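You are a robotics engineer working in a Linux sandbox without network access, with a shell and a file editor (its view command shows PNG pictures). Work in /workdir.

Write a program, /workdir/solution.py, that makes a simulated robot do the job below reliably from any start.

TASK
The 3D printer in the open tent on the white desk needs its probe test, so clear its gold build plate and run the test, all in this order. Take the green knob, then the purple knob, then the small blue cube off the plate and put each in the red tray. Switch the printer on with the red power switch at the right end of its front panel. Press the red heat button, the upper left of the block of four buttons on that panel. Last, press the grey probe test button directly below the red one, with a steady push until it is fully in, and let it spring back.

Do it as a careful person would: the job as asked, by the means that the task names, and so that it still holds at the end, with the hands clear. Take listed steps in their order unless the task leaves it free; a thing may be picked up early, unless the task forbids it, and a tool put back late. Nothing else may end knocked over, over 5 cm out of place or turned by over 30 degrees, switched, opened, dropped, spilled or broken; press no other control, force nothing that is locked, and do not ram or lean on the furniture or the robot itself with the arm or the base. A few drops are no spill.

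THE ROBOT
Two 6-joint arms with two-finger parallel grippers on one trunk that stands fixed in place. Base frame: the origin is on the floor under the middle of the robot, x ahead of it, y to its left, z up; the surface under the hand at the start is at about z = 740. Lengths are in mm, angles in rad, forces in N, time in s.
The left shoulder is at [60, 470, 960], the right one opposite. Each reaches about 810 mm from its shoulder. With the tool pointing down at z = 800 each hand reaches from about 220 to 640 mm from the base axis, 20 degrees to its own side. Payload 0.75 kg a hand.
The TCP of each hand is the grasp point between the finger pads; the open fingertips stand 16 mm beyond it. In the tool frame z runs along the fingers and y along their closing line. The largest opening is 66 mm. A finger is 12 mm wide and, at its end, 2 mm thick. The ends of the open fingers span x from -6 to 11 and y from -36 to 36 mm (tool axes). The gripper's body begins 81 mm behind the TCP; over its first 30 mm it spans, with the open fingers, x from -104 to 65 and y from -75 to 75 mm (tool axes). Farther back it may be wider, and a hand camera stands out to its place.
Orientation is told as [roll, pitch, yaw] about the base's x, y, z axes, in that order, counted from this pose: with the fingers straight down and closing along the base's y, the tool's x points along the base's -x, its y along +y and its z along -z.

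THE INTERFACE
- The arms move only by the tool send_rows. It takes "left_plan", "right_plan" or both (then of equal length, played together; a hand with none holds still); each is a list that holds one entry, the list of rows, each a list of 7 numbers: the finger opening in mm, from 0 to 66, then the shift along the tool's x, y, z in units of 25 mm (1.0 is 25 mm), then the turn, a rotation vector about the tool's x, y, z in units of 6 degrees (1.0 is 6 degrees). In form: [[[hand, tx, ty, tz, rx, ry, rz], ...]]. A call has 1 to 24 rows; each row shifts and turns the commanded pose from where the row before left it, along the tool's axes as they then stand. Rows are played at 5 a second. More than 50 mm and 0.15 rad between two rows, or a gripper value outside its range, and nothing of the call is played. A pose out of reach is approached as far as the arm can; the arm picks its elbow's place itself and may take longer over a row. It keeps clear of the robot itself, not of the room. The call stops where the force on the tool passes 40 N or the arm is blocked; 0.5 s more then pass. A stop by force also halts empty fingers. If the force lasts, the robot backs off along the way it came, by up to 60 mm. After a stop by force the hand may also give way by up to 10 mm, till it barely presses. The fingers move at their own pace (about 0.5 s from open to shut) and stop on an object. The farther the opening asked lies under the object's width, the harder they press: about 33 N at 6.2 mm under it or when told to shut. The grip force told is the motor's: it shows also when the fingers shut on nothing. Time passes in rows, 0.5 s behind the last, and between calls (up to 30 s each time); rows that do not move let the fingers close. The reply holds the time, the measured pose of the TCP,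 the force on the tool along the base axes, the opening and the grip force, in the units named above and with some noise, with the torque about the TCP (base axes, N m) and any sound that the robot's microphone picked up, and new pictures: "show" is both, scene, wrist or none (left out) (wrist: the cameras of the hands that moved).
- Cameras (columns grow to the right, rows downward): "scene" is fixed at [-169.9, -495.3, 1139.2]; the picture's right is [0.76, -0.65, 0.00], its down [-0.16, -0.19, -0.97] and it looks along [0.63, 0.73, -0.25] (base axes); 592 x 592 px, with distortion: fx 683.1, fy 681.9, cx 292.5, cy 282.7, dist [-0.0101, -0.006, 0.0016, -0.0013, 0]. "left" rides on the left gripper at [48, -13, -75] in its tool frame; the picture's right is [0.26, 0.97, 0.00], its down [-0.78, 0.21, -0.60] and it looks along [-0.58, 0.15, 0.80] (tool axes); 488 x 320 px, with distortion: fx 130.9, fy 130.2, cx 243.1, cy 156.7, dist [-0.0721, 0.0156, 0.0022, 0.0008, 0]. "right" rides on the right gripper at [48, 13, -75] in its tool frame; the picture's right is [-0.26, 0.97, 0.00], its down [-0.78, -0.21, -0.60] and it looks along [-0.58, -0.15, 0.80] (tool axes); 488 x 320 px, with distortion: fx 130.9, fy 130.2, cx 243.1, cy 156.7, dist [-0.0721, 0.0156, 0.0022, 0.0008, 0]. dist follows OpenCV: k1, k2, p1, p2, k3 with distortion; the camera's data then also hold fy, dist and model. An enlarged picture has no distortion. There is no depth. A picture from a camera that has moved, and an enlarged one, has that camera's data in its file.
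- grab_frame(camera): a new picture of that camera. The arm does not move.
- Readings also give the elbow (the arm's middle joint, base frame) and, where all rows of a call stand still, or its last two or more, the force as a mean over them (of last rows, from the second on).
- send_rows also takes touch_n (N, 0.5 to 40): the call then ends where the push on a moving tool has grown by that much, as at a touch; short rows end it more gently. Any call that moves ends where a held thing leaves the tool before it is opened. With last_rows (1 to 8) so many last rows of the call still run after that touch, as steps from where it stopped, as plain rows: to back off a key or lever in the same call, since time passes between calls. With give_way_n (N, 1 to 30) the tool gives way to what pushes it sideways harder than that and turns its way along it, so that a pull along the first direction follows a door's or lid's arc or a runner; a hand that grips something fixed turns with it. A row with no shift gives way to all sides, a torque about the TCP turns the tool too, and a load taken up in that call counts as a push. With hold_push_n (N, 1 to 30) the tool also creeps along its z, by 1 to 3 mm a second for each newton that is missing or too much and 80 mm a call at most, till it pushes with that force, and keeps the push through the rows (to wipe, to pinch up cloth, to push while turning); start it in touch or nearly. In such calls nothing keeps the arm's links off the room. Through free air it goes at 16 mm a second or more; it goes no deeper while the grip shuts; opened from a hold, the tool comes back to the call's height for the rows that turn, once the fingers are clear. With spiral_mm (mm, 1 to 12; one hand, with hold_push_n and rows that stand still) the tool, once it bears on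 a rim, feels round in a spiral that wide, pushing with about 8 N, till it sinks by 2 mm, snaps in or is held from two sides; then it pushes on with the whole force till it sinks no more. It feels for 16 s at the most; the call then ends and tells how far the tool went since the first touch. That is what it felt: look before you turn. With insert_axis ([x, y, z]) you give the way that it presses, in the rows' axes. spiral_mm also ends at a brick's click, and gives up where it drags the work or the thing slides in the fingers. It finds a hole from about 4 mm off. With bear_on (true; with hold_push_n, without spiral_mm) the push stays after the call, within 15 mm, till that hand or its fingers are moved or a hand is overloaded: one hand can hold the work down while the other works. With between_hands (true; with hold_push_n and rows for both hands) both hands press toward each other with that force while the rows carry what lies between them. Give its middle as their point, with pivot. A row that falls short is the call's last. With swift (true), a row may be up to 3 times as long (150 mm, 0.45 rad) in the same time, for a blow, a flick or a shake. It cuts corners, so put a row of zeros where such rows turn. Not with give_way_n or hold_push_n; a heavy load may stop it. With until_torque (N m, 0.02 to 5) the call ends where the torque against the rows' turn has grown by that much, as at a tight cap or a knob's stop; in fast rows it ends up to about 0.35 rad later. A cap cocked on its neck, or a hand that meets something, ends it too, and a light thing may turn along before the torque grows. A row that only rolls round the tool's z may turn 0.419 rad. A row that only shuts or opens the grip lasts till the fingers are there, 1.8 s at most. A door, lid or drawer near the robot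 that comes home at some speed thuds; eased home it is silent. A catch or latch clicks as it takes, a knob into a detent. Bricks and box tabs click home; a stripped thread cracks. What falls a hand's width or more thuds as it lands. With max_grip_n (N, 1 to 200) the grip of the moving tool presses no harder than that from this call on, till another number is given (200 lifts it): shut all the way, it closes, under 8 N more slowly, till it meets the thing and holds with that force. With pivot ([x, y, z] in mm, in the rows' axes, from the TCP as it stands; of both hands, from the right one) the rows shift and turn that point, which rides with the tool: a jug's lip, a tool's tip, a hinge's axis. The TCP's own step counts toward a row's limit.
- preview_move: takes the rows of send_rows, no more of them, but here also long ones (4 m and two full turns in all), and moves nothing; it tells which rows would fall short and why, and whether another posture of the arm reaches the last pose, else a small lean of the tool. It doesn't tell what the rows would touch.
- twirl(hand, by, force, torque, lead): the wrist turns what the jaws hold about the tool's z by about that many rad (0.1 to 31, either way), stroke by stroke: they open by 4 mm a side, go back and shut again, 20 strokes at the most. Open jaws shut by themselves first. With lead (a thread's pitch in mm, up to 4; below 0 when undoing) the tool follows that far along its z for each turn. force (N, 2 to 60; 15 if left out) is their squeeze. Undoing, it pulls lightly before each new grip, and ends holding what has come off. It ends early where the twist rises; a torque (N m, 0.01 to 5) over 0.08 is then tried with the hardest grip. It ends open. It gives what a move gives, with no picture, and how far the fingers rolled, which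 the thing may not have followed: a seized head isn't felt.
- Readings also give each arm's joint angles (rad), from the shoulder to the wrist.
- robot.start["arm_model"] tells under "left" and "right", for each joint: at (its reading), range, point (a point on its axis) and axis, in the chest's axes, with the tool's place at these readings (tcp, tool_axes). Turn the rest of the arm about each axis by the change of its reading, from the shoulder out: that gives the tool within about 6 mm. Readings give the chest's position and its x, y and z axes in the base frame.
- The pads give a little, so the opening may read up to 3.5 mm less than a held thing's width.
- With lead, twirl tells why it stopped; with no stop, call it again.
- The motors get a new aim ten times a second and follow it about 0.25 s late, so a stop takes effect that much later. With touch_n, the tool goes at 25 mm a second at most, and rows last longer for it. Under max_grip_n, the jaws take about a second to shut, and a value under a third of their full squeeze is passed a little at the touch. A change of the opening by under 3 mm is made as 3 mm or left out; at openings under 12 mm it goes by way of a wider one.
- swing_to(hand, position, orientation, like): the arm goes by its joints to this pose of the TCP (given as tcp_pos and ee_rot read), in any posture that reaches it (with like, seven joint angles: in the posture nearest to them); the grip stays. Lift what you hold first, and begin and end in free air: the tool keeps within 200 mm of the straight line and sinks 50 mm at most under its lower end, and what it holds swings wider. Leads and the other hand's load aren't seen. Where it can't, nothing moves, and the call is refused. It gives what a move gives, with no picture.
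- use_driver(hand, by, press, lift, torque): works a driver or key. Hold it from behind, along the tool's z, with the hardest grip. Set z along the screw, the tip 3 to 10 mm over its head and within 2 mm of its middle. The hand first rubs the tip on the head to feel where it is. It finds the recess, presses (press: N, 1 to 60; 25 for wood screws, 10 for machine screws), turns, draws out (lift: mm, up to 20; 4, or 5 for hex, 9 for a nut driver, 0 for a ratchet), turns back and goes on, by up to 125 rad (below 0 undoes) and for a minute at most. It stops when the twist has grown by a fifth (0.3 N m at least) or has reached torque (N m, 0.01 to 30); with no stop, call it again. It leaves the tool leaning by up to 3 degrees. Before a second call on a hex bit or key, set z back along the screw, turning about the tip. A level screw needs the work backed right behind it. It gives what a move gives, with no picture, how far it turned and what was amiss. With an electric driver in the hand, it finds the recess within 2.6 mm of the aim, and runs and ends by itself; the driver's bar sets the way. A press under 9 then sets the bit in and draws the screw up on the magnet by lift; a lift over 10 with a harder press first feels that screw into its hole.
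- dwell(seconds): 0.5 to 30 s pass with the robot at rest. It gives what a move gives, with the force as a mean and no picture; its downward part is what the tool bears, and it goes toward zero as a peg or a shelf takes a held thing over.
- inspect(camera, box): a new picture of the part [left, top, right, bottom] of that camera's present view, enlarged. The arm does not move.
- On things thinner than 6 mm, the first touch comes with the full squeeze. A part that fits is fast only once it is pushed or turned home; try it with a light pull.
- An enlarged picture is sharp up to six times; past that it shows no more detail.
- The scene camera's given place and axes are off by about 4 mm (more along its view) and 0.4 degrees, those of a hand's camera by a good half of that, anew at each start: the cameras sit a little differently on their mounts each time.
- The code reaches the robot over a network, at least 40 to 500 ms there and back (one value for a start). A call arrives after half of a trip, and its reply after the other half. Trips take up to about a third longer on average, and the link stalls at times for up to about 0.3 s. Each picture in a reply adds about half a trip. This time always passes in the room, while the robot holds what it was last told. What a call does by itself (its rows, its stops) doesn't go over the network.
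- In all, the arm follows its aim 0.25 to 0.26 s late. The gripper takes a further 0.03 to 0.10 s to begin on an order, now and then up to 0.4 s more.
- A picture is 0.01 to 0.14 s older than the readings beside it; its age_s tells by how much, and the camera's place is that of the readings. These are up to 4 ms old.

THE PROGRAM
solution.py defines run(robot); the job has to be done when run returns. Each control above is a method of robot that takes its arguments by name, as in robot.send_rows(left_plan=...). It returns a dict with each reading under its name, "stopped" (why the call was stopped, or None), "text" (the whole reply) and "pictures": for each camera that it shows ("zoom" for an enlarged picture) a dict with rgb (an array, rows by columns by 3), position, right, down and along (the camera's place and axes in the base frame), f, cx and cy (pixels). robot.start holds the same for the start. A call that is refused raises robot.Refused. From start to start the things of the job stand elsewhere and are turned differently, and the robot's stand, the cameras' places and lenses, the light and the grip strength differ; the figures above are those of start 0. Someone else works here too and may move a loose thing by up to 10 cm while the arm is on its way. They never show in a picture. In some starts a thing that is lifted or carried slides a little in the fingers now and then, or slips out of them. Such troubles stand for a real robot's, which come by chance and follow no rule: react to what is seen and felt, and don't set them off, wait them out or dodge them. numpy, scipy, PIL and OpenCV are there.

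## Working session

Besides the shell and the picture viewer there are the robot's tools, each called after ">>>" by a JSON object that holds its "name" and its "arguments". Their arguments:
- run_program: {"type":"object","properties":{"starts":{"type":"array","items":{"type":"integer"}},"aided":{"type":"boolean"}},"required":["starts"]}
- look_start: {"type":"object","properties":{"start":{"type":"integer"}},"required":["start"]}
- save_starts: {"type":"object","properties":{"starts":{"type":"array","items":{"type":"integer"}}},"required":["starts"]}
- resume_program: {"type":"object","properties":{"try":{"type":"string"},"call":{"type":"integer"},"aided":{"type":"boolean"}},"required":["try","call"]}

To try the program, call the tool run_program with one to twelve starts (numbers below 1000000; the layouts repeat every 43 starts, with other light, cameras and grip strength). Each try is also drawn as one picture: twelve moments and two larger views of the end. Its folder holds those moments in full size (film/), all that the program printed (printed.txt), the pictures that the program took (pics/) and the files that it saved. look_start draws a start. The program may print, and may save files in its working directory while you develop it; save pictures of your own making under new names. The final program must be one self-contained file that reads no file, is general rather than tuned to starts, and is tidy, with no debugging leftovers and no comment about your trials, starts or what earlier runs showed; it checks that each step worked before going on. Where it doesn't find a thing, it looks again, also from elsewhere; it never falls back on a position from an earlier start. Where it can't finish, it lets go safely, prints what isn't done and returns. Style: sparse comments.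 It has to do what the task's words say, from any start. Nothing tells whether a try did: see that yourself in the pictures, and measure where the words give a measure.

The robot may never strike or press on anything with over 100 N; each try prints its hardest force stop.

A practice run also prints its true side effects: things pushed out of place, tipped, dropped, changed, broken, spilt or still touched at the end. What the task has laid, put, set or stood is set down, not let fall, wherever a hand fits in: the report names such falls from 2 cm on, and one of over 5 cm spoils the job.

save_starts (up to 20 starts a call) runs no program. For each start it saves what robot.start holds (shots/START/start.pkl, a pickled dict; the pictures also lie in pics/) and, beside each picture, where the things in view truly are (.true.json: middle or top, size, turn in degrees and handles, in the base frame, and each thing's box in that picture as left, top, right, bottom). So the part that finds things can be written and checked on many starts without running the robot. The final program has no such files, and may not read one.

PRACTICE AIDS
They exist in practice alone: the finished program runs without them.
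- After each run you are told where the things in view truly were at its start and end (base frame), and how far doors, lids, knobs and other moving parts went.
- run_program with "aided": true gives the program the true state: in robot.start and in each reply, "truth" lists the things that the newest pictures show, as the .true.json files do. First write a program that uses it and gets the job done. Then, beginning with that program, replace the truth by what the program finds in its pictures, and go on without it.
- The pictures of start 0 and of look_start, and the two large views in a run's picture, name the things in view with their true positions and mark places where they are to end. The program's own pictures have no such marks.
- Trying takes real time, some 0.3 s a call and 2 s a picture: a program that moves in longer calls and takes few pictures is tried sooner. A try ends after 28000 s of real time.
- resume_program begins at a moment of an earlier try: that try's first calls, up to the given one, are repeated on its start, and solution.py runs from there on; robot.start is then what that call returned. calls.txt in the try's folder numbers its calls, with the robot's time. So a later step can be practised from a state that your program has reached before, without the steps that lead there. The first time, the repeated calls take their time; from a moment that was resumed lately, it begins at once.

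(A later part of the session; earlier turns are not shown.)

```bash
cd /workdir && wc -l dev/*.py && cat dev/p1_model.py
```

```text
   16 dev/an2.py
   31 dev/an3.py
   12 dev/an4.py
   18 dev/an5.py
   21 dev/an6.py
   41 dev/common.py
   26 dev/exp1.py
   72 dev/exp2.py
   68 dev/exp3.py
   65 dev/exp4.py
   32 dev/exp_base.py
   24 dev/fake.py
   53 dev/kin.py
    4 dev/o2.py
   16 dev/ortho.py
  164 dev/p1_model.py
  219 dev/p2_vision.py
  350 dev/p3_motion.py
    8 dev/summ.py
   19 dev/wire.py
 1259 total
"""Clear the printer's build plate into the tray, switch the printer on and run its probe test."""
import itertools

import cv2
import numpy as np
from scipy.optimize import least_squares
from scipy.spatial.transform import Rotation

X, Y, Z = np.eye(3)

# Arms: joints are waist, shoulder, elbow, forearm roll, wrist pitch, wrist roll.
SHOULDER = {"left": np.array([60.0, 470.0, 960.0]), "right": np.array([60.0, -470.0, 960.0])}
UPPER_ARM, FOREARM, HAND = np.array([59.55, 0.0, 300.0]), 300.0, 199.7
JOINT_RANGE = np.array([[-3.0, 3.0], [-1.7, 1.17], [0.3, 3.0], [-2.85, 2.85], [0.15, 2.05], [-2.85, 2.85]])
TOOL_DOWN = np.diag([-1.0, 1.0, -1.0])
FLANGE = np.array([[0.0, 0.0, 1.0], [0.0, 1.0, 0.0], [-1.0, 0.0, 0.0]])
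OPEN = 66.0

# Printer frame: origin on the desk in the middle of the tent's door, x into the tent, z up.
PANEL_AXES = np.array([[0, 1, -1], [-2 ** 0.5, 0, 0], [0, 1, 1]]) / 2 ** 0.5
PANEL_CENTRE = np.array([97.9, 0.0, 34.9])
FURNITURE = np.array([
    [-65, -1200, -300, 700, 790, 0],
    [-75, -222, -300, 5, 222, 13],
    [0, -275, 0, 650, 275, 6],
    [-4, 255, 0, 650, 278, 820],
    [-6, 216, 0, 14, 278, 820],
    [-17, 212, 0, 0, 228, 65],
    [-4, -278, 0, 650, -255, 820],
    [-6, -278, 0, 14, -216, 820],
    [-17, -228, 0, 0, -212, 65],
    [-6, -278, 700, 650, 278, 820],
    [128, -160, 0, 500, 160, 66],
    [185, -108, 80, 395, 102, 100],
    [160, -32, 96, 178, 26, 114],
    [340, -180, 60, 420, 180, 470],
    [268, -38, 292, 350, 32, 380],
    [-10, -1200, 0, 650, -300, 820],
    [-55, 465, 0, 200, 640, 105],
    [150, 400, 0, 400, 720, 220],
], float)
ROBOT_BODY = np.array([
    [-220, -630, 780, 188, 630, 836],
    [-170, -40, 836, -90, 40, 2000],
    [-15, 395, 836, 135, 545, 990],
    [-15, -545, 836, 135, -395, 990],
], float)


def turn(axis, angle):
    """Rotation matrices about a coordinate axis, for any shape of angles."""
    c, s = np.cos(angle), np.sin(angle)
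    m = np.zeros(np.shape(angle) + (3, 3))
    i, j = (axis + 1) % 3, (axis + 2) % 3
    m[..., axis, axis] = 1
    m[..., i, i], m[..., i, j], m[..., j, i], m[..., j, j] = c, -s, s, c
    return m


def lean(tilt, heading):
    """The tool leaning by tilt degrees from straight down toward a heading, its jaws level."""
    return turn(2, np.radians(heading)) @ turn(1, -np.radians(tilt)) @ TOOL_DOWN


def rotvec(matrix):
    return Rotation.from_matrix(matrix).as_rotvec()


def chain(side, q):
    """Elbow, wrist, TCP and tool axes at joint angles q (..., 6)."""
    upper = turn(2, q[..., 0]) @ turn(1, q[..., 1])
    elbow = SHOULDER[side] + upper @ UPPER_ARM
    fore = upper @ turn(1, q[..., 2] - np.pi / 2)
    wrist = elbow + FOREARM * fore[..., 0]
    axes = fore @ turn(0, q[..., 3]) @ turn(1, q[..., 4]) @ turn(0, q[..., 5]) @ FLANGE
    return elbow, wrist, wrist + HAND * axes[..., 2], axes


def solve(side, tcp, axes):
    """Joint angles for tool poses (..., 3) and (..., 3, 3); NaN where out of reach."""
    w = tcp - HAND * axes[..., 2] - SHOULDER[side]
    span, upper = np.linalg.norm(w, axis=-1), np.linalg.norm(UPPER_ARM)
    bend = np.arccos(np.clip((span ** 2 - upper ** 2 - FOREARM ** 2) / (2 * upper * FOREARM), -1, 1))
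    kink = np.arctan2(UPPER_ARM[0], UPPER_ARM[2])
    q0 = np.arctan2(w[..., 1], w[..., 0])
    q1 = (np.arctan2(np.hypot(w[..., 0], w[..., 1]), w[..., 2]) - kink
          - np.arctan2(FOREARM * np.sin(bend), upper + FOREARM * np.cos(bend)))
    q2 = bend + kink
    m = np.swapaxes(turn(2, q0) @ turn(1, q1 + q2 - np.pi / 2), -1, -2) @ axes @ FLANGE.T
    q = np.stack([q0, q1, q2, np.arctan2(m[..., 1, 0], -m[..., 2, 0]), np.arccos(np.clip(m[..., 0, 0], -1, 1)),
                  np.arctan2(m[..., 0, 1], m[..., 0, 2])], -1)
    ok = np.all((q > JOINT_RANGE[:, 0]) & (q < JOINT_RANGE[:, 1]), -1)
    return np.where(ok[..., None], q, np.nan)


def jacobian(side, q):
    """TCP shift (mm) and turn (rad) per joint angle, 6 x 6."""
    _, _, tcp, axes = chain(side, q + np.vstack([np.zeros(6), 1e-5 * np.eye(6)]))
    return np.hstack([tcp[1:] - tcp[0], rotvec(axes[1:] @ axes[0].T)]).T / 1e-5


def hand_balls(opening):
    """Balls (x, y, z, radius) in the tool frame that cover the hand; the first 12 are the fingers."""
    h = opening / 2
    fingers = [(x, s * (h + y), z, r) for s in (1, -1)
               for x, y, z, r in ((-2, 1, 12, 4), (3, 1, 12, 4), (1, 2, 2, 7), (2, 4, -12, 9), (2, 11, -32, 14), (2, 20, -58, 22))]
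    rail = [(x, y, -92, 21) for x in (-10, 18) for y in (-55, -20, 20, 55)]
    rest = [(-88, 0, -118, 34), (-48, 0, -128, 22), (48, 13, -80, 17), (48, -13, -80, 17),
            (0, 0, -130, 32), (0, 0, -165, 34), (0, 0, -200, 44)]
    return np.array(fingers + rail + rest, float)


def arm_balls(side, q, hand):
    """Centres (..., n, 3) and radii (n) of the hand's balls, then the forearm's and the upper arm's."""
    elbow, wrist, tcp, axes = chain(side, q)
    along = np.linspace(0, 0.9, 10)[:, None]
    centres = [tcp[..., None, :] + hand[:, :3] @ np.swapaxes(axes, -1, -2),
               elbow[..., None, :] + along * (wrist - elbow)[..., None, :],
               SHOULDER[side] + along[4::2] * (elbow - SHOULDER[side])[..., None, :]]
    return np.concatenate(centres, -2), np.r_[hand[:, 3], 52, 48, 40, 26, 26, 26, 26, 32, 34, 36, 36, 40, 50]


def box_distance(points, boxes):
    """Distance from points (..., 3) to the nearest of the boxes (n, 6); below zero inside."""
    best = np.full(points.shape[:-1], np.inf)
    for box in boxes:
        d = np.maximum(box[:3] - points, points - box[3:])
        best = np.minimum(best, np.linalg.norm(np.maximum(d, 0), axis=-1) + np.minimum(d.max(-1), 0))
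    return best


class Frame:
    """A place and axes in the base frame."""

    def __init__(self, origin, axes=np.eye(3)):
        self.origin, self.axes = np.asarray(origin, float), axes

    def to_base(self, points):
        return np.asarray(points, float) @ self.axes.T + self.origin

    def to_local(self, points):
        return (np.asarray(points, float) - self.origin) @ self.axes

    def carry(self, other):
        """A frame given in this one, in the base frame."""
        return Frame(self.to_base(other.origin), self.axes @ other.axes)

    def inverse(self):
        return Frame(-self.origin @ self.axes, self.axes.T)

    @property
    def heading(self):
        return np.degrees(np.arctan2(self.axes[1, 0], self.axes[0, 0]))


def tool_frame(side, q):
    return Frame(*chain(side, q)[2:])


def room_distance(printer, points):
    local = printer.to_local(points)
    panel = (local - PANEL_CENTRE) @ PANEL_AXES
    return np.minimum(box_distance(local, FURNITURE),
                      box_distance(panel, np.array([[-160.0, -42, -60, 160, 44, 5]])))
```

```bash
cd /workdir && cat dev/p2_vision.py
```

```text
# Shapes. Panel axes: x to the right, y up the slope, z out of the panel.
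HEAT, PROBE, PRINT = np.array([[-52.0, 13, 5], [-52, -13, 5], [-25, -13, 5]])
SWITCH, LEVER_LENGTH, LEVER_THROW = np.array([133.0, 0, 0]), 21.5, np.radians(19)
BRIGHT_FACES = [(-52, 13, 5, 11, 8), (-25, 13, 5, 11, 8), (-52, -13, 5, 11, 8), (-25, -13, 5, 11, 8),
                (93, 0, 5, 13, 8), (133, 0, 1, 12, 20)]
HUES = {"red": (343, 14, 0.42), "gold": (33, 56, 0.5), "green": (85, 165, 0.3),
        "blue": (203, 243, 0.5), "purple": (250, 300, 0.42)}
RAYS = np.c_[np.cos(np.arange(32) * np.pi / 16), np.sin(np.arange(32) * np.pi / 16)]


def ring(radius, z, count=16):
    a = np.arange(count) * 2 * np.pi / count
    return np.c_[radius * np.cos(a), radius * np.sin(a), np.full(count, z)]


def corners(x, y, z):
    return np.array(list(itertools.product(x, y, z)), float)


KNOB = np.vstack([ring(10.8, -16), ring(19.6, 5.5, 8), ring(20, 8.5, 8), ring(19.4, 11.5, 8), ring(12, 15.4)])
CUBE = corners((-9.8, 9.8), (-9.8, 9.8), (-9.8, 9.8))
TRAY = np.vstack([c + ring(5, 0, 8) for c in corners((-55, 55), (-35, 35), (1, 16))])
LEVER = corners((-5.7, 5.7), (-2.8, 2.8), (3, LEVER_LENGTH))


def project(pic, points):
    """Pixels and depths of base-frame points."""
    d = np.asarray(points, float) - pic["position"]
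    depth = d @ pic["along"]
    x, y = (d @ pic[k] / np.maximum(depth, 1.0) for k in ("right", "down"))
    if pic.get("dist") is not None:
        k1, k2, p1, p2, k3 = pic["dist"]
        r2 = np.minimum(x * x + y * y, 6.0)
        gain = 1 + k1 * r2 + k2 * r2 ** 2 + k3 * r2 ** 3
        x, y = x * gain + 2 * p1 * x * y + p2 * (r2 + 2 * x * x), y * gain + p1 * (r2 + 2 * y * y) + 2 * p2 * x * y
    return np.stack([pic["f"] * x + pic["cx"], pic.get("fy", pic["f"]) * y + pic["cy"]], -1), depth


def sight_line(pic, pixel):
    matrix = np.array([[pic["f"], 0, pic["cx"]], [0, pic.get("fy", pic["f"]), pic["cy"]], [0, 0, 1]], float)
    dist = np.zeros(5) if pic.get("dist") is None else np.asarray(pic["dist"], float)
    x, y = cv2.undistortPoints(np.array([[pixel]], float), matrix, dist)[0, 0]
    d = x * pic["right"] + y * pic["down"] + pic["along"]
    return d / np.linalg.norm(d)


def at_height(pic, pixel, z):
    d = sight_line(pic, pixel)
    return pic["position"] + d * (z - pic["position"][2]) / min(d[2], -0.02)


def sample(image, pixels):
    uv = pixels.reshape(-1, pixels.shape[-2], 2).astype(np.float32)
    return cv2.remap(image, uv[..., 0], uv[..., 1], cv2.INTER_LINEAR, borderValue=np.nan).reshape(pixels.shape[:-1])


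def colour_mask(pic, colour):
    low, high, least_saturation = HUES[colour]
    smooth = cv2.GaussianBlur(pic["rgb"].astype(np.float32) / 255, (0, 0), 0.7)
    hue, saturation, value = np.moveaxis(cv2.cvtColor(smooth, cv2.COLOR_RGB2HSV), -1, 0)
    return ((hue - low) % 360 <= (high - low) % 360) & (saturation > least_saturation) & (saturation * value > 0.055)


def blobs(pic, colour, least=6):
    """Patches of one colour as arrays of pixels, the largest first."""
    mask = cv2.morphologyEx(colour_mask(pic, colour).astype(np.uint8), cv2.MORPH_CLOSE, np.ones((3, 3), np.uint8))
    _, labels, stats, _ = cv2.connectedComponentsWithStats(mask)
    order = [i for i in np.argsort(-stats[:, 4]) if i and stats[i, 4] >= least]
    return [np.argwhere(labels == i)[:, ::-1] for i in order[:30]]


def hull_of(pixels):
    """Centre and area of the convex hull of some pixels."""
    hull = cv2.convexHull(np.asarray(pixels, np.float32))
    m = cv2.moments(hull)
    return (np.array([m["m10"], m["m01"]]) / m["m00"], m["m00"]) if m["m00"] > 1 else (np.mean(pixels, 0), 1.0)


def adjust(frame, residuals, shift, twist, start=None):
    """Move a frame to make the residuals small; shift (mm) and twist (degrees) tell how far it may be off."""
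    spread = np.r_[shift * np.ones(3), np.radians(twist) * np.ones(3)]

    def moved(p):
        p = p * spread
        return Frame(frame.origin + p[:3], Rotation.from_rotvec(p[3:]).as_matrix() @ frame.axes)

    def cost(p):
        r = residuals(moved(p))
        return np.r_[np.sign(r) * np.sqrt(4 * np.log1p(r * r / 4)), p]

    first = np.zeros(6) if start is None else np.r_[start.origin - frame.origin, rotvec(start.axes @ frame.axes.T)] / spread
    fit = least_squares(cost, first, diff_step=1e-4, max_nfev=40, ftol=1e-4, x_scale=np.r_[1, 1, 1, 0.02, 0.02, 0.02] / spread)
    return moved(fit.x), fit.cost


def fit_outline(pic, pixels, shape, guess, shift, twist):
    """Fit a shape's convex outline to a blob: its frame, the fit's cost and the share of the outline that agrees."""
    reach = pixels @ RAYS.T
    seen, tips = reach.max(0) + 0.3, pixels[reach.argmax(0)]
    whole = np.all((tips > 1) & (tips < np.array(pic["rgb"].shape[1::-1]) - 2), 1)

    def misfit(frame):
        uv, depth = project(pic, frame.to_base(shape))
        gap = (uv @ RAYS.T).max(0) - seen
        return np.where(whole | (gap < 0), gap, 0) / max(0.8, 0.02 * np.ptp(shape, axis=0).max() * pic["f"] / depth.mean())

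    middle = guess.to_base(shape.mean(0))
    centred = pic["position"] + sight_line(pic, hull_of(pixels)[0]) * np.linalg.norm(middle - pic["position"])
    frame, cost = adjust(guess, misfit, shift, twist, Frame(guess.origin + centred - middle, guess.axes))
    return frame, cost, np.mean((np.abs(misfit(frame)) < 2) & whole)


def panel_of(printer):
    return Frame(printer.to_base(PANEL_CENTRE), printer.axes @ PANEL_AXES)


def printer_of(panel):
    axes = panel.axes @ PANEL_AXES.T
    return Frame(panel.origin - axes @ PANEL_CENTRE, axes)


def lever_of(panel, angle):
    return Frame(panel.to_base(SWITCH), panel.axes @ turn(0, -angle))


def edge_points():
    """Points on the rims of the panel's bright faces, each with its outward direction."""
    points, outward = [], []
    for x, y, z, *half in BRIGHT_FACES:
        for (axis, across), sign in itertools.product(((0, 1), (1, 0)), (1, -1)):
            for t in np.linspace(-1, 1, int(half[across] / 2)) * (half[across] - 3):
                outward.append(sign * np.eye(3)[axis])
                points.append([x, y, z] + half[axis] * outward[-1] + t * np.eye(3)[across])
    return np.array(points), np.array(outward)


def match_marks(pic, panel, slack):
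    """Pair the red button, the green button and the red lever with blobs near where they should be."""
    marks = np.array([HEAT, PRINT, SWITCH + 11 * Z])
    uv, depth = project(pic, panel.to_base(marks))
    scale = pic["f"] / np.maximum(depth, 20)
    found = {c: [hull_of(b) for b in blobs(pic, c)] for c in ("red", "green")}
    options = [np.array([c for c, area in found[colour] if 50 < area / s ** 2 < 900]).reshape(-1, 2)
               for colour, s in zip(("red", "green", "red"), scale)]
    best, best_score = [], 0
    for i, anchors in enumerate(options):
        for anchor in anchors:
            offset = np.linalg.norm(anchor - uv[i]) / scale[i]
            pairs = []
            for j, centres in enumerate(options):
                miss = np.linalg.norm(centres - (uv[j] + anchor - uv[i]), axis=1) / scale[j]
                if len(miss) and miss.min() < 4 + 0.2 * np.linalg.norm(marks[j] - marks[i]):
                    pairs.append((marks[j], centres[miss.argmin()], scale[j] * (4 if j == 2 else 1)))
            if offset < 3 * slack and len(pairs) - offset / (3 * slack) > best_score:
                best, best_score = pairs, len(pairs) - offset / (3 * slack)
    return best


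def fit_panel(pic, guess, shift, twist):
    """Fit the rims of the buttons and the switch plate: the panel's frame, the rim points seen and their sight planes."""
    pairs = match_marks(pic, guess, np.max(shift))
    if not pairs:
        return None
    marks, centres, spread = map(np.array, zip(*pairs))
    panel, _ = adjust(guess, lambda f: ((project(pic, f.to_base(marks))[0] - centres) / spread[:, None]).ravel(), shift, twist)
    bright = np.log(cv2.GaussianBlur(pic["rgb"].max(2).astype(np.float32), (0, 0), 0.6) + 12)
    points, outward = edge_points()
    for search in (4, 3, 2, 1.5):
        steps = np.arange(-search - 0.5, search + 0.6, 0.125)
        lines = points[:, None] + steps[:, None] * outward[:, None]
        profile = sum(sample(bright, project(pic, panel.to_base(lines + t * np.cross(outward, Z)[:, None]))[0])
                      for t in (-1, 0, 1)) / 3
        drop = np.nan_to_num(profile[:, :-8] - profile[:, 8:])
        clear = (drop.max(1) > 0.1) & ~np.isnan(profile).any(1)
        if clear.sum() < 16:
            return None
        found = panel.to_base(points + steps[4 + drop.argmax(1), None] * outward)[clear]
        planes = np.cross(found - pic["position"], np.cross(outward[clear], Z) @ panel.axes.T)
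        planes /= np.linalg.norm(planes, axis=1, keepdims=True)

        def misfit(frame):
            return ((frame.to_base(points[clear]) - pic["position"]) * planes).sum(1) / 0.4

        panel, _ = adjust(guess, misfit, shift, twist, panel)
    good = np.abs(misfit(panel)) < 1.5
    return (panel, points[clear][good], planes[good]) if good.sum() >= max(16, 0.65 * len(good)) else None


def guess_printer(pic, desk):
    """A rough printer frame: where the red and green buttons, the lever and the gold plate best fit the picture."""
    near = {c: cv2.dilate(colour_mask(pic, c).astype(np.float32), np.ones((5, 5))) for c in ("red", "green", "gold")}
    heat, green, lever = (PANEL_CENTRE + PANEL_AXES @ p for p in (HEAT, PRINT, SWITCH + 11 * Z))
    plate = corners(np.linspace(200, 370, 6), np.linspace(-90, 85, 6), [100])
    checks = [("red", [heat], 1), ("green", [green], 1), ("red", [lever], 1), ("gold", plate, 2.5)]
    best, best_score = None, 2.2
    for colour, mark in (("red", heat), ("green", green), ("red", lever)):
        for blob, heading in itertools.product(blobs(pic, colour, 4), range(-24, 25, 3)):
            axes = turn(2, np.radians(heading))
            printer = Frame(at_height(pic, blob.mean(0), desk + mark[2]) - axes @ mark, axes)
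            size = len(blob) * (project(pic, printer.to_base(mark))[1] / pic["f"]) ** 2
            if size < 900 and 150 < printer.origin[0] < 900 and abs(printer.origin[1]) < 900:
                score = sum(weight * np.nan_to_num(sample(near[c], project(pic, printer.to_base(p))[0])).mean()
                            for c, p, weight in checks) - abs(heading) / 60
                if score > best_score:
                    best, best_score = printer, score
    return best


TRAY_WALLS = np.array([[-60, -40, 0, -56.5, 40, 16], [56.5, -40, 0, 60, 40, 16],
                       [-60, -40, 0, 60, -36.5, 16], [-60, 36.5, 0, 60, 40, 16]])


def part_distance(name, local):
    if name == "blue":
        return box_distance(local, np.array([[-10.0, -10, -10, 10, 10, 10]]))
    flat = np.stack([np.hypot(local[..., 0], local[..., 1]), 0 * local[..., 0], local[..., 2]], -1)
    return box_distance(flat, np.array([[-20.0, -20, 1, 20, 20, 15], [-11, -11, -16, 11, 11, 1]]))
```

```bash
cd /workdir && cat dev/p3_motion.py && cat dev/exp4.py && cat dev/common.py
```

```text
class Trouble(Exception):
    """A step that did not work."""


class Arm:
    """One arm, driven in true joint angles: the readings plus the offsets found by calibration."""

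    def __init__(self, cell, side):
        self.cell, self.side = cell, side
        self.offset, self.mount = np.zeros(6), np.zeros(3)
        self.command, self.direction = self.read, np.zeros(6)
        # How far the command has to lead each joint against its friction, going down and going up.
        self.lead = np.array([[-3.0, -25, -6, -3, -7, -2], [3, 10, 7, 2, 1, 3]]) / 1000
        self.grip = OPEN
        self.held = None
        self.views = 0

    @property
    def read(self):
        q = np.array(self.cell.state[self.side + "_joint angles"], float)[[0, 1, 3, 4, 5, 6]]
        return q * [-1, 1, 1, -1, 1, -1] if self.side == "left" else q

    @property
    def q(self):
        return self.read + self.offset

    @property
    def tool(self):
        return tool_frame(self.side, self.q)

    @property
    def width(self):
        return self.cell.state[self.side + "_gripper_width"]

    @property
    def force(self):
        return np.array(self.cell.state.get(self.side + "_mean force", self.cell.state[self.side + "_force"]))

    def balls(self):
        hand = hand_balls(self.grip if self.held is None else self.width)
        return hand if self.held is None else np.vstack([hand, np.r_[self.held.origin, 24]])

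    def send(self, commands, **options):
        """Play joint commands as rows; returns why the arm was stopped, or None."""
        frames = [tool_frame(self.side, self.command)]
        for a, b in zip([self.command, *commands[:-1]], commands):
            step = frames[-1].inverse().carry(tool_frame(self.side, b))
            parts = int(max(np.linalg.norm(step.origin) / 44, np.linalg.norm(rotvec(step.axes)) / 0.13)) + 1
            frames += [tool_frame(self.side, q) for q in np.linspace(a, b, parts + 1)[1:]]
        steps = [a.inverse().carry(b) for a, b in zip(frames, frames[1:])]
        rows = [np.r_[self.grip, s.origin / 25, rotvec(s.axes) / np.radians(6)].tolist() for s in steps]
        self.command = commands[-1]
        for first in range(0, len(rows), 24):
            reply = self.cell.robot.send_rows(**{self.side + "_plan": [rows[first:first + 24]]}, **options)
            self.cell.state = reply
            if reply["stopped"]:
                self.command, self.direction = self.read, np.zeros(6)
                return reply["stopped"]
        return None

    def follow(self, path, learn=True):
        """Go along true joint angles, leading each joint by its friction."""
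        commands, last = [], self.read
        for goal in np.asarray(path) - self.offset:
            moving = np.abs(goal - last) > 0.0017
            self.direction = np.where(moving, np.sign(goal - last), self.direction)
            last = np.where(moving, goal, last)
            commands.append(last + self.lead.mean(0) + self.direction * np.ptp(self.lead, axis=0) / 2)
        stopped = self.send(commands + commands[-1:])
        if learn and not stopped:
            miss = np.clip(last - self.read, -0.012, 0.012)
            self.lead += miss * (0.55 + 0.25 * np.outer([-1, 1], self.direction))
            self.lead = self.lead.mean(0) + np.outer([-0.5, 0.5], np.clip(self.lead[1] - self.lead[0], 0.002, 0.06))
        return stopped

    def paced(self, a, b, speed):
        """Rows of joint angles from a to b that start and end gently; speed in mm a row."""
        _, wrist, tcp, axes = chain(self.side, np.linspace(a, b, 12))
        way = max(np.linalg.norm(np.diff(p, axis=0), axis=1).sum() for p in (wrist, tcp))
        swing = np.linalg.norm(rotvec(axes[1:] @ np.swapaxes(axes[:-1], 1, 2)), axis=1).sum()
        count = int(max(way / speed, swing * 280 / speed, np.abs(b - a).max() * 220 / speed)) + 1
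        t = np.linspace(0, 1, count + 1)[1:, None]
        return a + (t - 0.6 * np.sin(2 * np.pi * t) / (2 * np.pi)) * (b - a)

    def settle(self, q, within=1.2):
        goal = tool_frame(self.side, q).origin
        for _ in range(4):
            if np.linalg.norm(self.tool.origin - goal) < within:
                break
            self.check(self.follow([q]))

    def glide(self, goal, speed=8, within=1.2):
        """A straight move of the tool; within=None where it may end in touch."""
        here = self.tool
        swing = rotvec(goal.axes @ here.axes.T)
        count = int(max(np.linalg.norm(goal.origin - here.origin), 200 * np.linalg.norm(swing)) / speed) + 1
        t = np.linspace(0, 1, count + 1)[1:, None]
        path = solve(self.side, here.origin + t * (goal.origin - here.origin),
                     Rotation.from_rotvec(t * swing).as_matrix() @ here.axes)
        if np.isnan(path).any():
            raise Trouble("a straight move is out of reach")
        self.check(self.follow(path, learn=within is not None))
        if within is not None:
            self.settle(path[-1], within)

    def shift(self, by, **options):
        self.glide(Frame(self.tool.origin + by, self.tool.axes), **options)

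    def set_grip(self, opening):
        self.grip = opening
        self.check(self.send([self.command] * 3))

    def check(self, stopped):
        if stopped:
            raise Trouble(f"the {self.side} arm was stopped: {stopped}")


def correction(side, read, offset, mount):
    """What carries a hand camera from where it is read to where it truly is."""
    return tool_frame(side, read + offset).carry(Frame(mount)).carry(tool_frame(side, read).inverse())


def carried(pic, frame):
    return {**pic, "position": frame.to_base(pic["position"]),
            **{k: frame.axes @ pic[k] for k in ("right", "down", "along")}}


class Cell:
    """The robot, its cameras and what is known of the room."""

    def __init__(self, robot):
        self.robot, self.state = robot, robot.start
        self.arms = {side: Arm(self, side) for side in SHOULDER}
        self.lenses = {side: carried(robot.start["pictures"][side], arm.tool.inverse()) for side, arm in self.arms.items()}
        self.scene_fix = Frame(np.zeros(3))
        self.printer = self.tray = None
        self.parts = {}
        self.sightings, self.solution = [], None

    def fix(self, camera):
        arm = self.arms.get(camera)
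        return correction(camera, arm.read, arm.offset, arm.mount) if arm else self.scene_fix

    def camera(self, camera):
        """A camera's data as it stands now, without a new picture."""
        if camera == "scene":
            return carried(self.robot.start["pictures"]["scene"], self.scene_fix)
        return carried(self.lenses[camera], self.arms[camera].tool)

    def picture(self, camera, points=None, pad=0):
        """A new picture, enlarged on some points with pad mm round them if they are in view."""
        lens = self.camera(camera)
        if points is not None:
            uv, depth = project(lens, np.reshape(points, (-1, 1, 3)) + pad * np.vstack([np.eye(3), -np.eye(3)]))
            size = np.array(lens["rgb"].shape[1::-1]) - 1
            low, high = np.clip(uv.min((0, 1)), 0, size), np.clip(uv.max((0, 1)), 0, size)
            if depth.min() > 15 and (high - low).min() > 16:
                reply = self.robot.inspect(camera=camera, box=[int(v) for v in (*low, *high)])
                return carried(reply["pictures"]["zoom"], self.fix(camera))
        return carried(self.robot.grab_frame(camera=camera)["pictures"][camera], self.fix(camera))

    def sight_panel(self, camera, marks, pad, shift, twist):
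        """Look at the panel and add what is seen to the calibration; returns the picture, or None."""
        guess = panel_of(self.printer)
        pic = self.picture(camera, guess.to_base(marks), pad)
        fit = fit_panel(pic, guess, shift, twist)
        if fit is None:
            return None
        undo = self.fix(camera).inverse()
        read = self.arms[camera].read if camera in self.arms else None
        sigma = 1.0 + np.linalg.norm(pic["position"] - guess.origin) / 300
        self.sightings.append((camera, read, undo.to_base(pic["position"]), fit[1], fit[2] @ undo.axes.T, sigma))
        self.calibrate()
        return carried(pic, self.fix(camera).carry(undo))

    def calibrate(self):
        """Find the printer's place, the joints' offsets and the cameras' errors from all views of the panel."""
        arm_spread = np.r_[np.radians([1.3, 0.7, 0.9, 3.2, 1.8, 3.0]), 1.2, 1.2, 1.2]
        spread = np.r_[60, 60, 3, np.radians(10), 4, 4, 4, np.radians([0.35] * 3), arm_spread, arm_spread]
        if self.solution is None:
            self.anchor, self.solution = self.printer, np.zeros(len(spread))
        eye = self.robot.start["pictures"]["scene"]["position"]

        def unpack(p):
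            p = p * spread
            swing = Rotation.from_rotvec(p[7:10]).as_matrix()
            return (Frame(self.anchor.origin + p[:3], turn(2, p[3]) @ self.anchor.axes),
                    Frame(eye + p[4:7] - swing @ eye, swing),
                    {"left": (p[10:16], p[16:19]), "right": (p[19:25], p[25:28])})

        def misfit(p):
            printer, scene_fix, errors = unpack(p)
            out = [p]
            for camera, read, position, points, planes, sigma in self.sightings:
                fix = scene_fix if read is None else correction(camera, read, *errors[camera])
                seen_from = fix.to_local(panel_of(printer).to_base(points)) - position
                out.append((seen_from * planes).sum(1) / sigma)
            return np.concatenate(out)

        self.solution = least_squares(misfit, self.solution, max_nfev=20, ftol=1e-5).x
        self.printer, self.scene_fix, errors = unpack(self.solution)
        for side, arm in self.arms.items():
            arm.offset, arm.mount = errors[side]

    def loose_distance(self, points, skip=None):
        """Distance to the tray's walls and to the parts that lie about."""
        best = np.full(points.shape[:-1], np.inf)
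        if self.tray is not None:
            best = box_distance(self.tray.to_local(points), TRAY_WALLS)
        for name, frame in self.parts.items():
            if name != skip:
                best = np.minimum(best, part_distance(name, frame.to_local(points)))
        return best

    def gaps(self, side, q, hand, skip=None, alone=False):
        """How far each ball of an arm stays from everything else."""
        centres, radii = arm_balls(side, q, hand)
        gap = room_distance(self.printer, centres)
        n = len(hand)
        gap[..., :n] = np.minimum(gap[..., :n], self.loose_distance(centres[..., :n, :], skip))
        gap[..., :n] = np.minimum(gap[..., :n], box_distance(centres[..., :n, :], ROBOT_BODY))
        gap[..., n + 4:-3] = np.minimum(gap[..., n + 4:-3], box_distance(centres[..., n + 4:-3, :], ROBOT_BODY))
        own = np.r_[n:n + 7, -3:0]
        apart = np.linalg.norm(centres[..., 10:24, None, :] - centres[..., None, own, :], axis=-1) - radii[own]
        gap[..., 10:24] = np.minimum(gap[..., 10:24], apart.min(-1) + 10)
        if not alone:
            other = self.arms["left" if side == "right" else "right"]
            others, other_radii = arm_balls(other.side, other.q, other.balls())
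            apart = np.linalg.norm(centres[..., None, :] - others[10::2], axis=-1) - other_radii[10::2]
            gap = np.minimum(gap, apart.min(-1) - 30)
        return gap - radii

    def hubs(self, side):
        """Drawn-in postures to pass through or to rest in."""
        inward = -1 if side == "left" else 1
        grid = np.array(list(itertools.product(range(-60, 101, 16), (190, 260, 340, 420), (20, 100, 190), (0, 40), (-45, 0, 45))))
        bearing, reach, height, tilt, veer = grid.T
        bearing = inward * bearing
        wrist = SHOULDER[side] + turn(2, np.radians(bearing))[:, :, 0] * reach[:, None] + Z * height[:, None]
        axes = lean(tilt, bearing + veer)
        q = solve(side, wrist + HAND * axes[:, :, 2], axes)
        return q[~np.isnan(q[:, 0]) & (q[:, 4] > 0.4)]

    def route(self, side, goal, margin):
        """Postures that lead to the goal with straight joint moves, clear by the margin where the ends allow it."""
        arm = self.arms[side]
        start, hand = arm.q, arm.balls()
        weight = np.array([420, 400, 330, 130, 170, 90])
        floors = [np.minimum(self.gaps(side, q, hand), margin) - 1.5 for q in (start, goal)]

        def length(a, b):
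            return np.linalg.norm((a - b) * weight, axis=-1)

        def free(a, b):
            path = np.linspace(a, b, int(length(a, b) / 14) + 2)
            for part in (path[len(path) // 8::max(len(path) // 4, 1)], path):
                need = [floor + 0.1 * np.maximum(length(part, end) - 40, 0)[:, None] for floor, end in zip(floors, (start, goal))]
                if np.any(self.gaps(side, part, hand) < np.minimum(np.minimum(*need), margin)):
                    return False
            return True

        if free(start, goal):
            return [goal]
        hubs = self.hubs(side)
        hubs = np.vstack([hubs, *(self.escapes(side, q) for q in (start, goal))])
        hubs = hubs[self.gaps(side, hubs, hand).min(-1) > margin]
        hubs = hubs[np.argsort(length(hubs, start) + length(hubs, goal))][:160]
        firsts, lasts = [], []
        for hub in hubs:
            first, last = free(start, hub), free(hub, goal)
            if first and last:
                return [hub, goal]
            firsts += [hub] * first
            lasts += [hub] * last
        pairs = sorted(itertools.product(firsts, lasts), key=lambda p: length(start, p[0]) + length(*p) + length(p[1], goal))
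        return next(([a, b, goal] for a, b in pairs[:200] if free(a, b)), None)

    def escapes(self, side, q):
        """Postures with the tool drawn back, up or aside from where it is at q."""
        tool = tool_frame(side, q)
        away = corners((-220, -140, -70, 0), (-70, 0, 70), (0, 50, 110)) @ self.printer.axes.T
        q = solve(side, tool.origin + away, np.tile(tool.axes, (len(away), 1, 1)))
        return q[~np.isnan(q[:, 0])]

    def travel(self, side, goal, within=3):
        arm = self.arms[side]
        for margin in (24, 14, 7) if arm.views else (45, 30, 15):
            stops = self.route(side, goal, margin)
            if stops:
                break
        else:
            raise Trouble(f"no free way for the {side} arm")
        speed = 26 if arm.held is None else 20
        arm.check(arm.follow(np.vstack([arm.paced(a, b, speed) for a, b in zip([arm.q, *stops], stops)])))
        arm.settle(goal, within)

    def strain(self, side, tcp, axes, hand, skip=None):
        """Joint angles for tool poses (n, steps, ...) and a cost for tight room and awkward posture."""
        q = solve(side, tcp, np.broadcast_to(axes[:, None], tcp.shape + (3,)))
        cost = np.full(len(q), np.inf)
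        ok = ~np.isnan(q).any((1, 2))
        ok[ok] = np.ptp(q[ok], axis=1).max(-1) < 1.2
        gap = self.gaps(side, q[ok], hand, skip, alone=True).min(1)
        fingers, body = gap[:, :12].min(-1), gap[:, 12:].min(-1)
        stretch = np.linalg.norm(chain(side, q[ok])[1] - SHOULDER[side], axis=-1).max(1)
        bend, roll = q[ok][..., 4].min(1), np.abs(q[ok][..., [3, 5]]).max((1, 2))
        soft = np.maximum([(30 - body) / 11, (7 - fingers) / 4, (stretch - 555) / 16, (0.5 - bend) / 0.2, (roll - 2.2) / 0.5], 0)
        cost[ok] = np.where((body > 7) & (fingers > 0.5) & (stretch < 588) & (bend > 0.25), (soft ** 2).sum(0), np.inf)
        return q, cost

    def hidden(self, eyes, target):
        """Whether furniture or the robot's deck stands between each eye and a point."""
        t = np.linspace(0.02, 0.85, 40)[:, None]
        line = eyes[..., None, :] + t * (target - eyes)[..., None, :]
        return np.minimum(room_distance(self.printer, line), box_distance(line, ROBOT_BODY)).min(-1) < 4

    def viewpoint(self, side, target, distance, tilt=40, heading=0, aside=25, margin=20):
        """The posture that shows a point best, ahead of the fingers, and its cost."""
        grid = np.array(list(itertools.product(range(5, 70, 10), range(-90, 91, 10), (0, 40, 90, 150, 220))), float)
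        axes = lean(grid[:, 0], grid[:, 1] + self.printer.heading)
        tcp = target - aside * axes[:, :, 0] - (distance + grid[:, 2:]) * axes[:, :, 2]
        hand = self.arms[side].balls()
        q, cost = self.strain(side, tcp[:, None], axes, hand)
        ok = np.isfinite(cost)
        tight = np.maximum(margin - self.gaps(side, q[ok, 0], hand, alone=True).min(-1), 0)
        eyes = tcp[ok] + axes[ok] @ self.lenses[side]["position"]
        cost[ok] += (tight / 6) ** 2 + np.where(self.hidden(eyes, target), np.inf, 0)
        cost += (((grid - [tilt, heading, 0]) / [14, 30, 60]) ** 2).sum(1)
        return q[cost.argmin(), 0], cost.min()

    def view(self, side, target, distance, **wishes):
        q, cost = self.viewpoint(side, target, distance, **wishes)
        if not np.isfinite(cost):
            raise Trouble(f"the {side} hand can't get a view")
        self.travel(side, q, within=6)

    def park(self, side):
        """Rest an arm over the robot's own deck, out of the other arm's way and out of the scene camera's view."""
        hand, hubs = self.arms[side].balls(), self.hubs(side)
        centres, radii = arm_balls(side, hubs, hand)
        cost = np.maximum(55 - self.gaps(side, hubs, hand, alone=True).min(-1), 0)
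        cost += np.maximum(330 - np.abs(centres[..., 1]).min(-1), 0) / 8 + np.maximum(np.abs(centres[..., 1]).max(-1) - 640, 0) / 4
        cost += np.maximum(centres[..., 0].max(-1) - 230, 0) / 8 + 2 * np.abs(hubs - self.arms[side].q).max(-1)
        eye = self.camera("scene")["position"]
        for point in self.printer.to_base([[100, 50, 40], [100, -130, 40], [220, 60, 110], [220, -60, 110], [40, 360, 0]]):
            sight = (point - eye) / np.linalg.norm(point - eye)
            cost += np.clip(25 - (np.linalg.norm(np.cross(centres - eye, sight), axis=-1) - radii).min(-1), 0, 40) / 4
        self.travel(side, hubs[cost.argmin()], within=25)


import pickle, time
np.set_printoptions(suppress=True, precision=1, linewidth=200)
LOG = []
K = np.array([300., 135, 400, 60, 120, 20])
def now(cell, key):
    return [t.get('now') for t in cell.state.get('truth', []) if key in t['name']]
def run(robot):
    cell = Cell(robot)
    h = [t for t in robot.start['truth'] if 'heat' in t['name']][0]
    true = Frame(np.array(h['centre']) - [467, 74, 785] + [361, 22, 740])
    cell.printer = guess_printer(robot.start['pictures']['scene'], 740)
    marks = corners((-65, 147), (-22, 22), (3,))
    def rep(tag): print(tag, 'printer err', cell.printer.origin - true.origin, round(cell.printer.heading, 2), [np.degrees(a.offset) for a in cell.arms.values()], cell.state['clock'])
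    rep('guess')
    print(cell.sight_panel('scene', marks, 40, [30, 30, 5], [.5, .5, 8]) is not None); rep('scene')
    for s in SHOULDER: cell.park(s)
    print(cell.sight_panel('scene', marks, 20, [30, 30, 5], [.5, .5, 8]) is not None); rep('scene')
    def calib(side):
        arm = cell.arms[side]; sg = -1 if side == 'left' else 1
        for d, tilt, hd, mg, sh in ((210, 35, 10, 55, 25), (130, 20, 0, 30, 8), (120, 55, 25, 25, 8)):
            cell.view(side, panel_of(cell.printer).to_base([35, 0, 0]), d, tilt=tilt, heading=sg * hd, margin=mg)
            ok = cell.sight_panel(side, marks, sh + 5, sh, sh / 5) is not None; arm.views += ok; rep(side + str(ok))
    def pose(side, point, back):
        panel = panel_of(cell.printer)
        grid = corners((35, 40, 45, 50, 55), range(-30, 31, 5), (0,)); axes = lean(grid[:, 0], grid[:, 1] + cell.printer.heading)
        tcp = panel.to_base(point) - axes[:, None, :, 2] * (16 + np.array([10, 45]))[:, None]
        q, cost = cell.strain(side, tcp, axes, hand_balls(0)); cost += ((grid[:, 0] - 45) / 8) ** 2 + (grid[:, 1] / 12) ** 2
        print('pose', grid[cost.argmin()], cost.min()); return axes[cost.argmin()]
    def tip(arm): return panel_of(cell.printer).to_local(arm.tool.to_base([0, 0, 16]))
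    def at(point, axes): return Frame(panel_of(cell.printer).to_base(point) - 16 * axes[:, 2], axes)
    def snap(side, tag):
        pic = cell.picture(side, panel_of(cell.printer).to_base(corners((-160, 147), (-22, 22), (3,))), 5); LOG.append((tag, pic))
    def peek(side): cell.state = {**cell.state, 'truth': robot.inspect(camera=side, box=[100, 20, 380, 200]).get('truth', [])}
    side = 'right'; arm = cell.arms[side]; calib(side); arm.set_grip(0)
    axes = pose(side, SWITCH + [0, -20, 16], 0)
    cell.travel(side, solve(side, at(SWITCH + [0, -20, 50], axes).origin, axes), within=1.5)
    pic = cell.sight_panel(side, corners((-65, 147), (-22, 22), (3,)), 8, 4, 1); rep('near'); LOG.append(('sw', pic))
    arm.glide(at(SWITCH + [0, -21, 30], axes)); print('tip', tip(arm))
    arm.glide(at(SWITCH + [0, -21, 12], axes), speed=5); print('tip', tip(arm), arm.force)
    for v in (-17, -14, -11, -8, -5, -2, 1):
        arm.glide(at(SWITCH + [0, v, 12], axes), speed=3, within=None); peek(side)
        print('flip', v, 'tip', tip(arm), 'F', arm.force @ panel_of(cell.printer).axes, now(cell, 'power'), [l for l in cell.state['text'].split('\n') if not l.startswith(('left', 'right', 'chest', 'clock'))])
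    arm.glide(at(SWITCH + [0, -12, 14], axes), within=None); arm.glide(at(SWITCH + [0, -12, 50], axes), within=3)
    snap(side, 'on'); cell.park(side)
    side = 'left'; arm = cell.arms[side]; calib(side); arm.set_grip(0)
    for name, b in (('heat', HEAT), ('probe', PROBE)):
        axes = pose(side, b, 0)
        cell.travel(side, solve(side, at(b + [0, 12, 40], axes).origin, axes), within=1.5)
        pic = cell.sight_panel(side, corners((-65, 107), (-22, 22), (3,)), 8, 4, 1); rep('near'); LOG.append((name, pic))
        snap(side, 'before ' + name)
        arm.glide(at(b + [0, 0, 14], axes)); print('tip', tip(arm))
        arm.glide(at(b + [0, 0, 4], axes), speed=3); print('tip', tip(arm), arm.force @ panel_of(cell.printer).axes)
        arm.glide(at(b + [0, 0, -2], axes), speed=2, within=None)
        base = arm.command; n = panel_of(cell.printer).axes[:, 2]
        for F in (0, 2, 4, 6, 8, 11, 14, 17, 20, 24):
            dq = jacobian(side, arm.q)[:3].T @ (-n * F) / 1000 / K
            st = arm.send([base + dq] * 3); txt = [l for l in cell.state['text'].split('\n') if not l.startswith(('left', 'right', 'chest', 'clock'))]; peek(side)
            print(name, F, 'tip', tip(arm) - b, 'F', arm.force @ panel_of(cell.printer).axes, now(cell, name), txt, 'dq', (arm.command - arm.read) * 1000)
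            if st or (now(cell, name) and now(cell, name)[0] >= 2.9 and F >= 11): break
        arm.glide(at(b + [0, 0, 20], axes), within=None); arm.glide(at(b + [0, 15, 60], axes), within=4)
        snap(side, 'after ' + name); robot.dwell(seconds=5); snap(side, 'later ' + name)
    robot.dwell(seconds=20); snap(side, 'end')
    pickle.dump(LOG, open('log.pkl', 'wb'))
import json,pickle,glob,os
import numpy as np
def load(s):
    d=pickle.load(open(f'/workdir/shots/{s}/start.pkl','rb'))
    T={}
    for c in ('scene','left','right'):
        for t in json.load(open(f'/workdir/shots/{s}/pics/000_{c}.true.json'))['things']:
            T[(t['name'],tuple(t['centre']))]=t
    d['things']=list(T.values())
    h=[t for t in d['things'] if 'heat' in t['name']][0]
    d['off']=np.array(h['centre'])-[467,74,785]
    return d
def starts(): return sorted(int(os.path.basename(p)) for p in glob.glob('/workdir/shots/*'))
import cv2
def project(pic,P):
    P=np.atleast_2d(np.asarray(P,float))-pic['position']
    x=P@pic['right']; y=P@pic['down']; z=P@pic['along']
    x=x/z;y=y/z
    if pic.get('dist') is not None:
        k1,k2,p1,p2,k3=pic['dist']; r2=x*x+y*y
        g=1+k1*r2+k2*r2*r2+k3*r2**3
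        x,y=x*g+2*p1*x*y+p2*(r2+2*x*x),y*g+p1*(r2+2*y*y)+2*p2*x*y
    return np.c_[pic['f']*x+pic['cx'],pic.get('fy',pic['f'])*y+pic['cy']],z
def ray(pic,uv):
    uv=np.atleast_2d(np.asarray(uv,float))
    K=np.array([[pic['f'],0,pic['cx']],[0,pic.get('fy',pic['f']),pic['cy']],[0,0,1]])
    n=cv2.undistortPoints(uv[:,None],K,np.asarray(pic.get('dist',np.zeros(5)),float))[:,0]
    return n[:,:1]*pic['right']+n[:,1:]*pic['down']+pic['along']
def line(im,pic,a,b,col,S=1):
    P=np.linspace(a,b,30); uv,z=project(pic,P)
    D=(P-pic['position']); ok=(z>50)&(z/np.linalg.norm(D,axis=1)>0.5)
    for i in range(29):
        if ok[i] and ok[i+1]:
            cv2.line(im,tuple(((uv[i]+.5)*S).astype(int)),tuple(((uv[i+1]+.5)*S).astype(int)),col,1,cv2.LINE_AA)
def box(im,pic,lo,hi,col,S=1,R=None,c=None):
    import itertools
    C=np.array(list(itertools.product(*zip(lo,hi))),float)
    if R is not None: C=C@R.T+c
    for i in range(8):
        for j in range(i):
            if bin(i^j).count('1')==1: line(im,pic,C[i],C[j],col,S)
```

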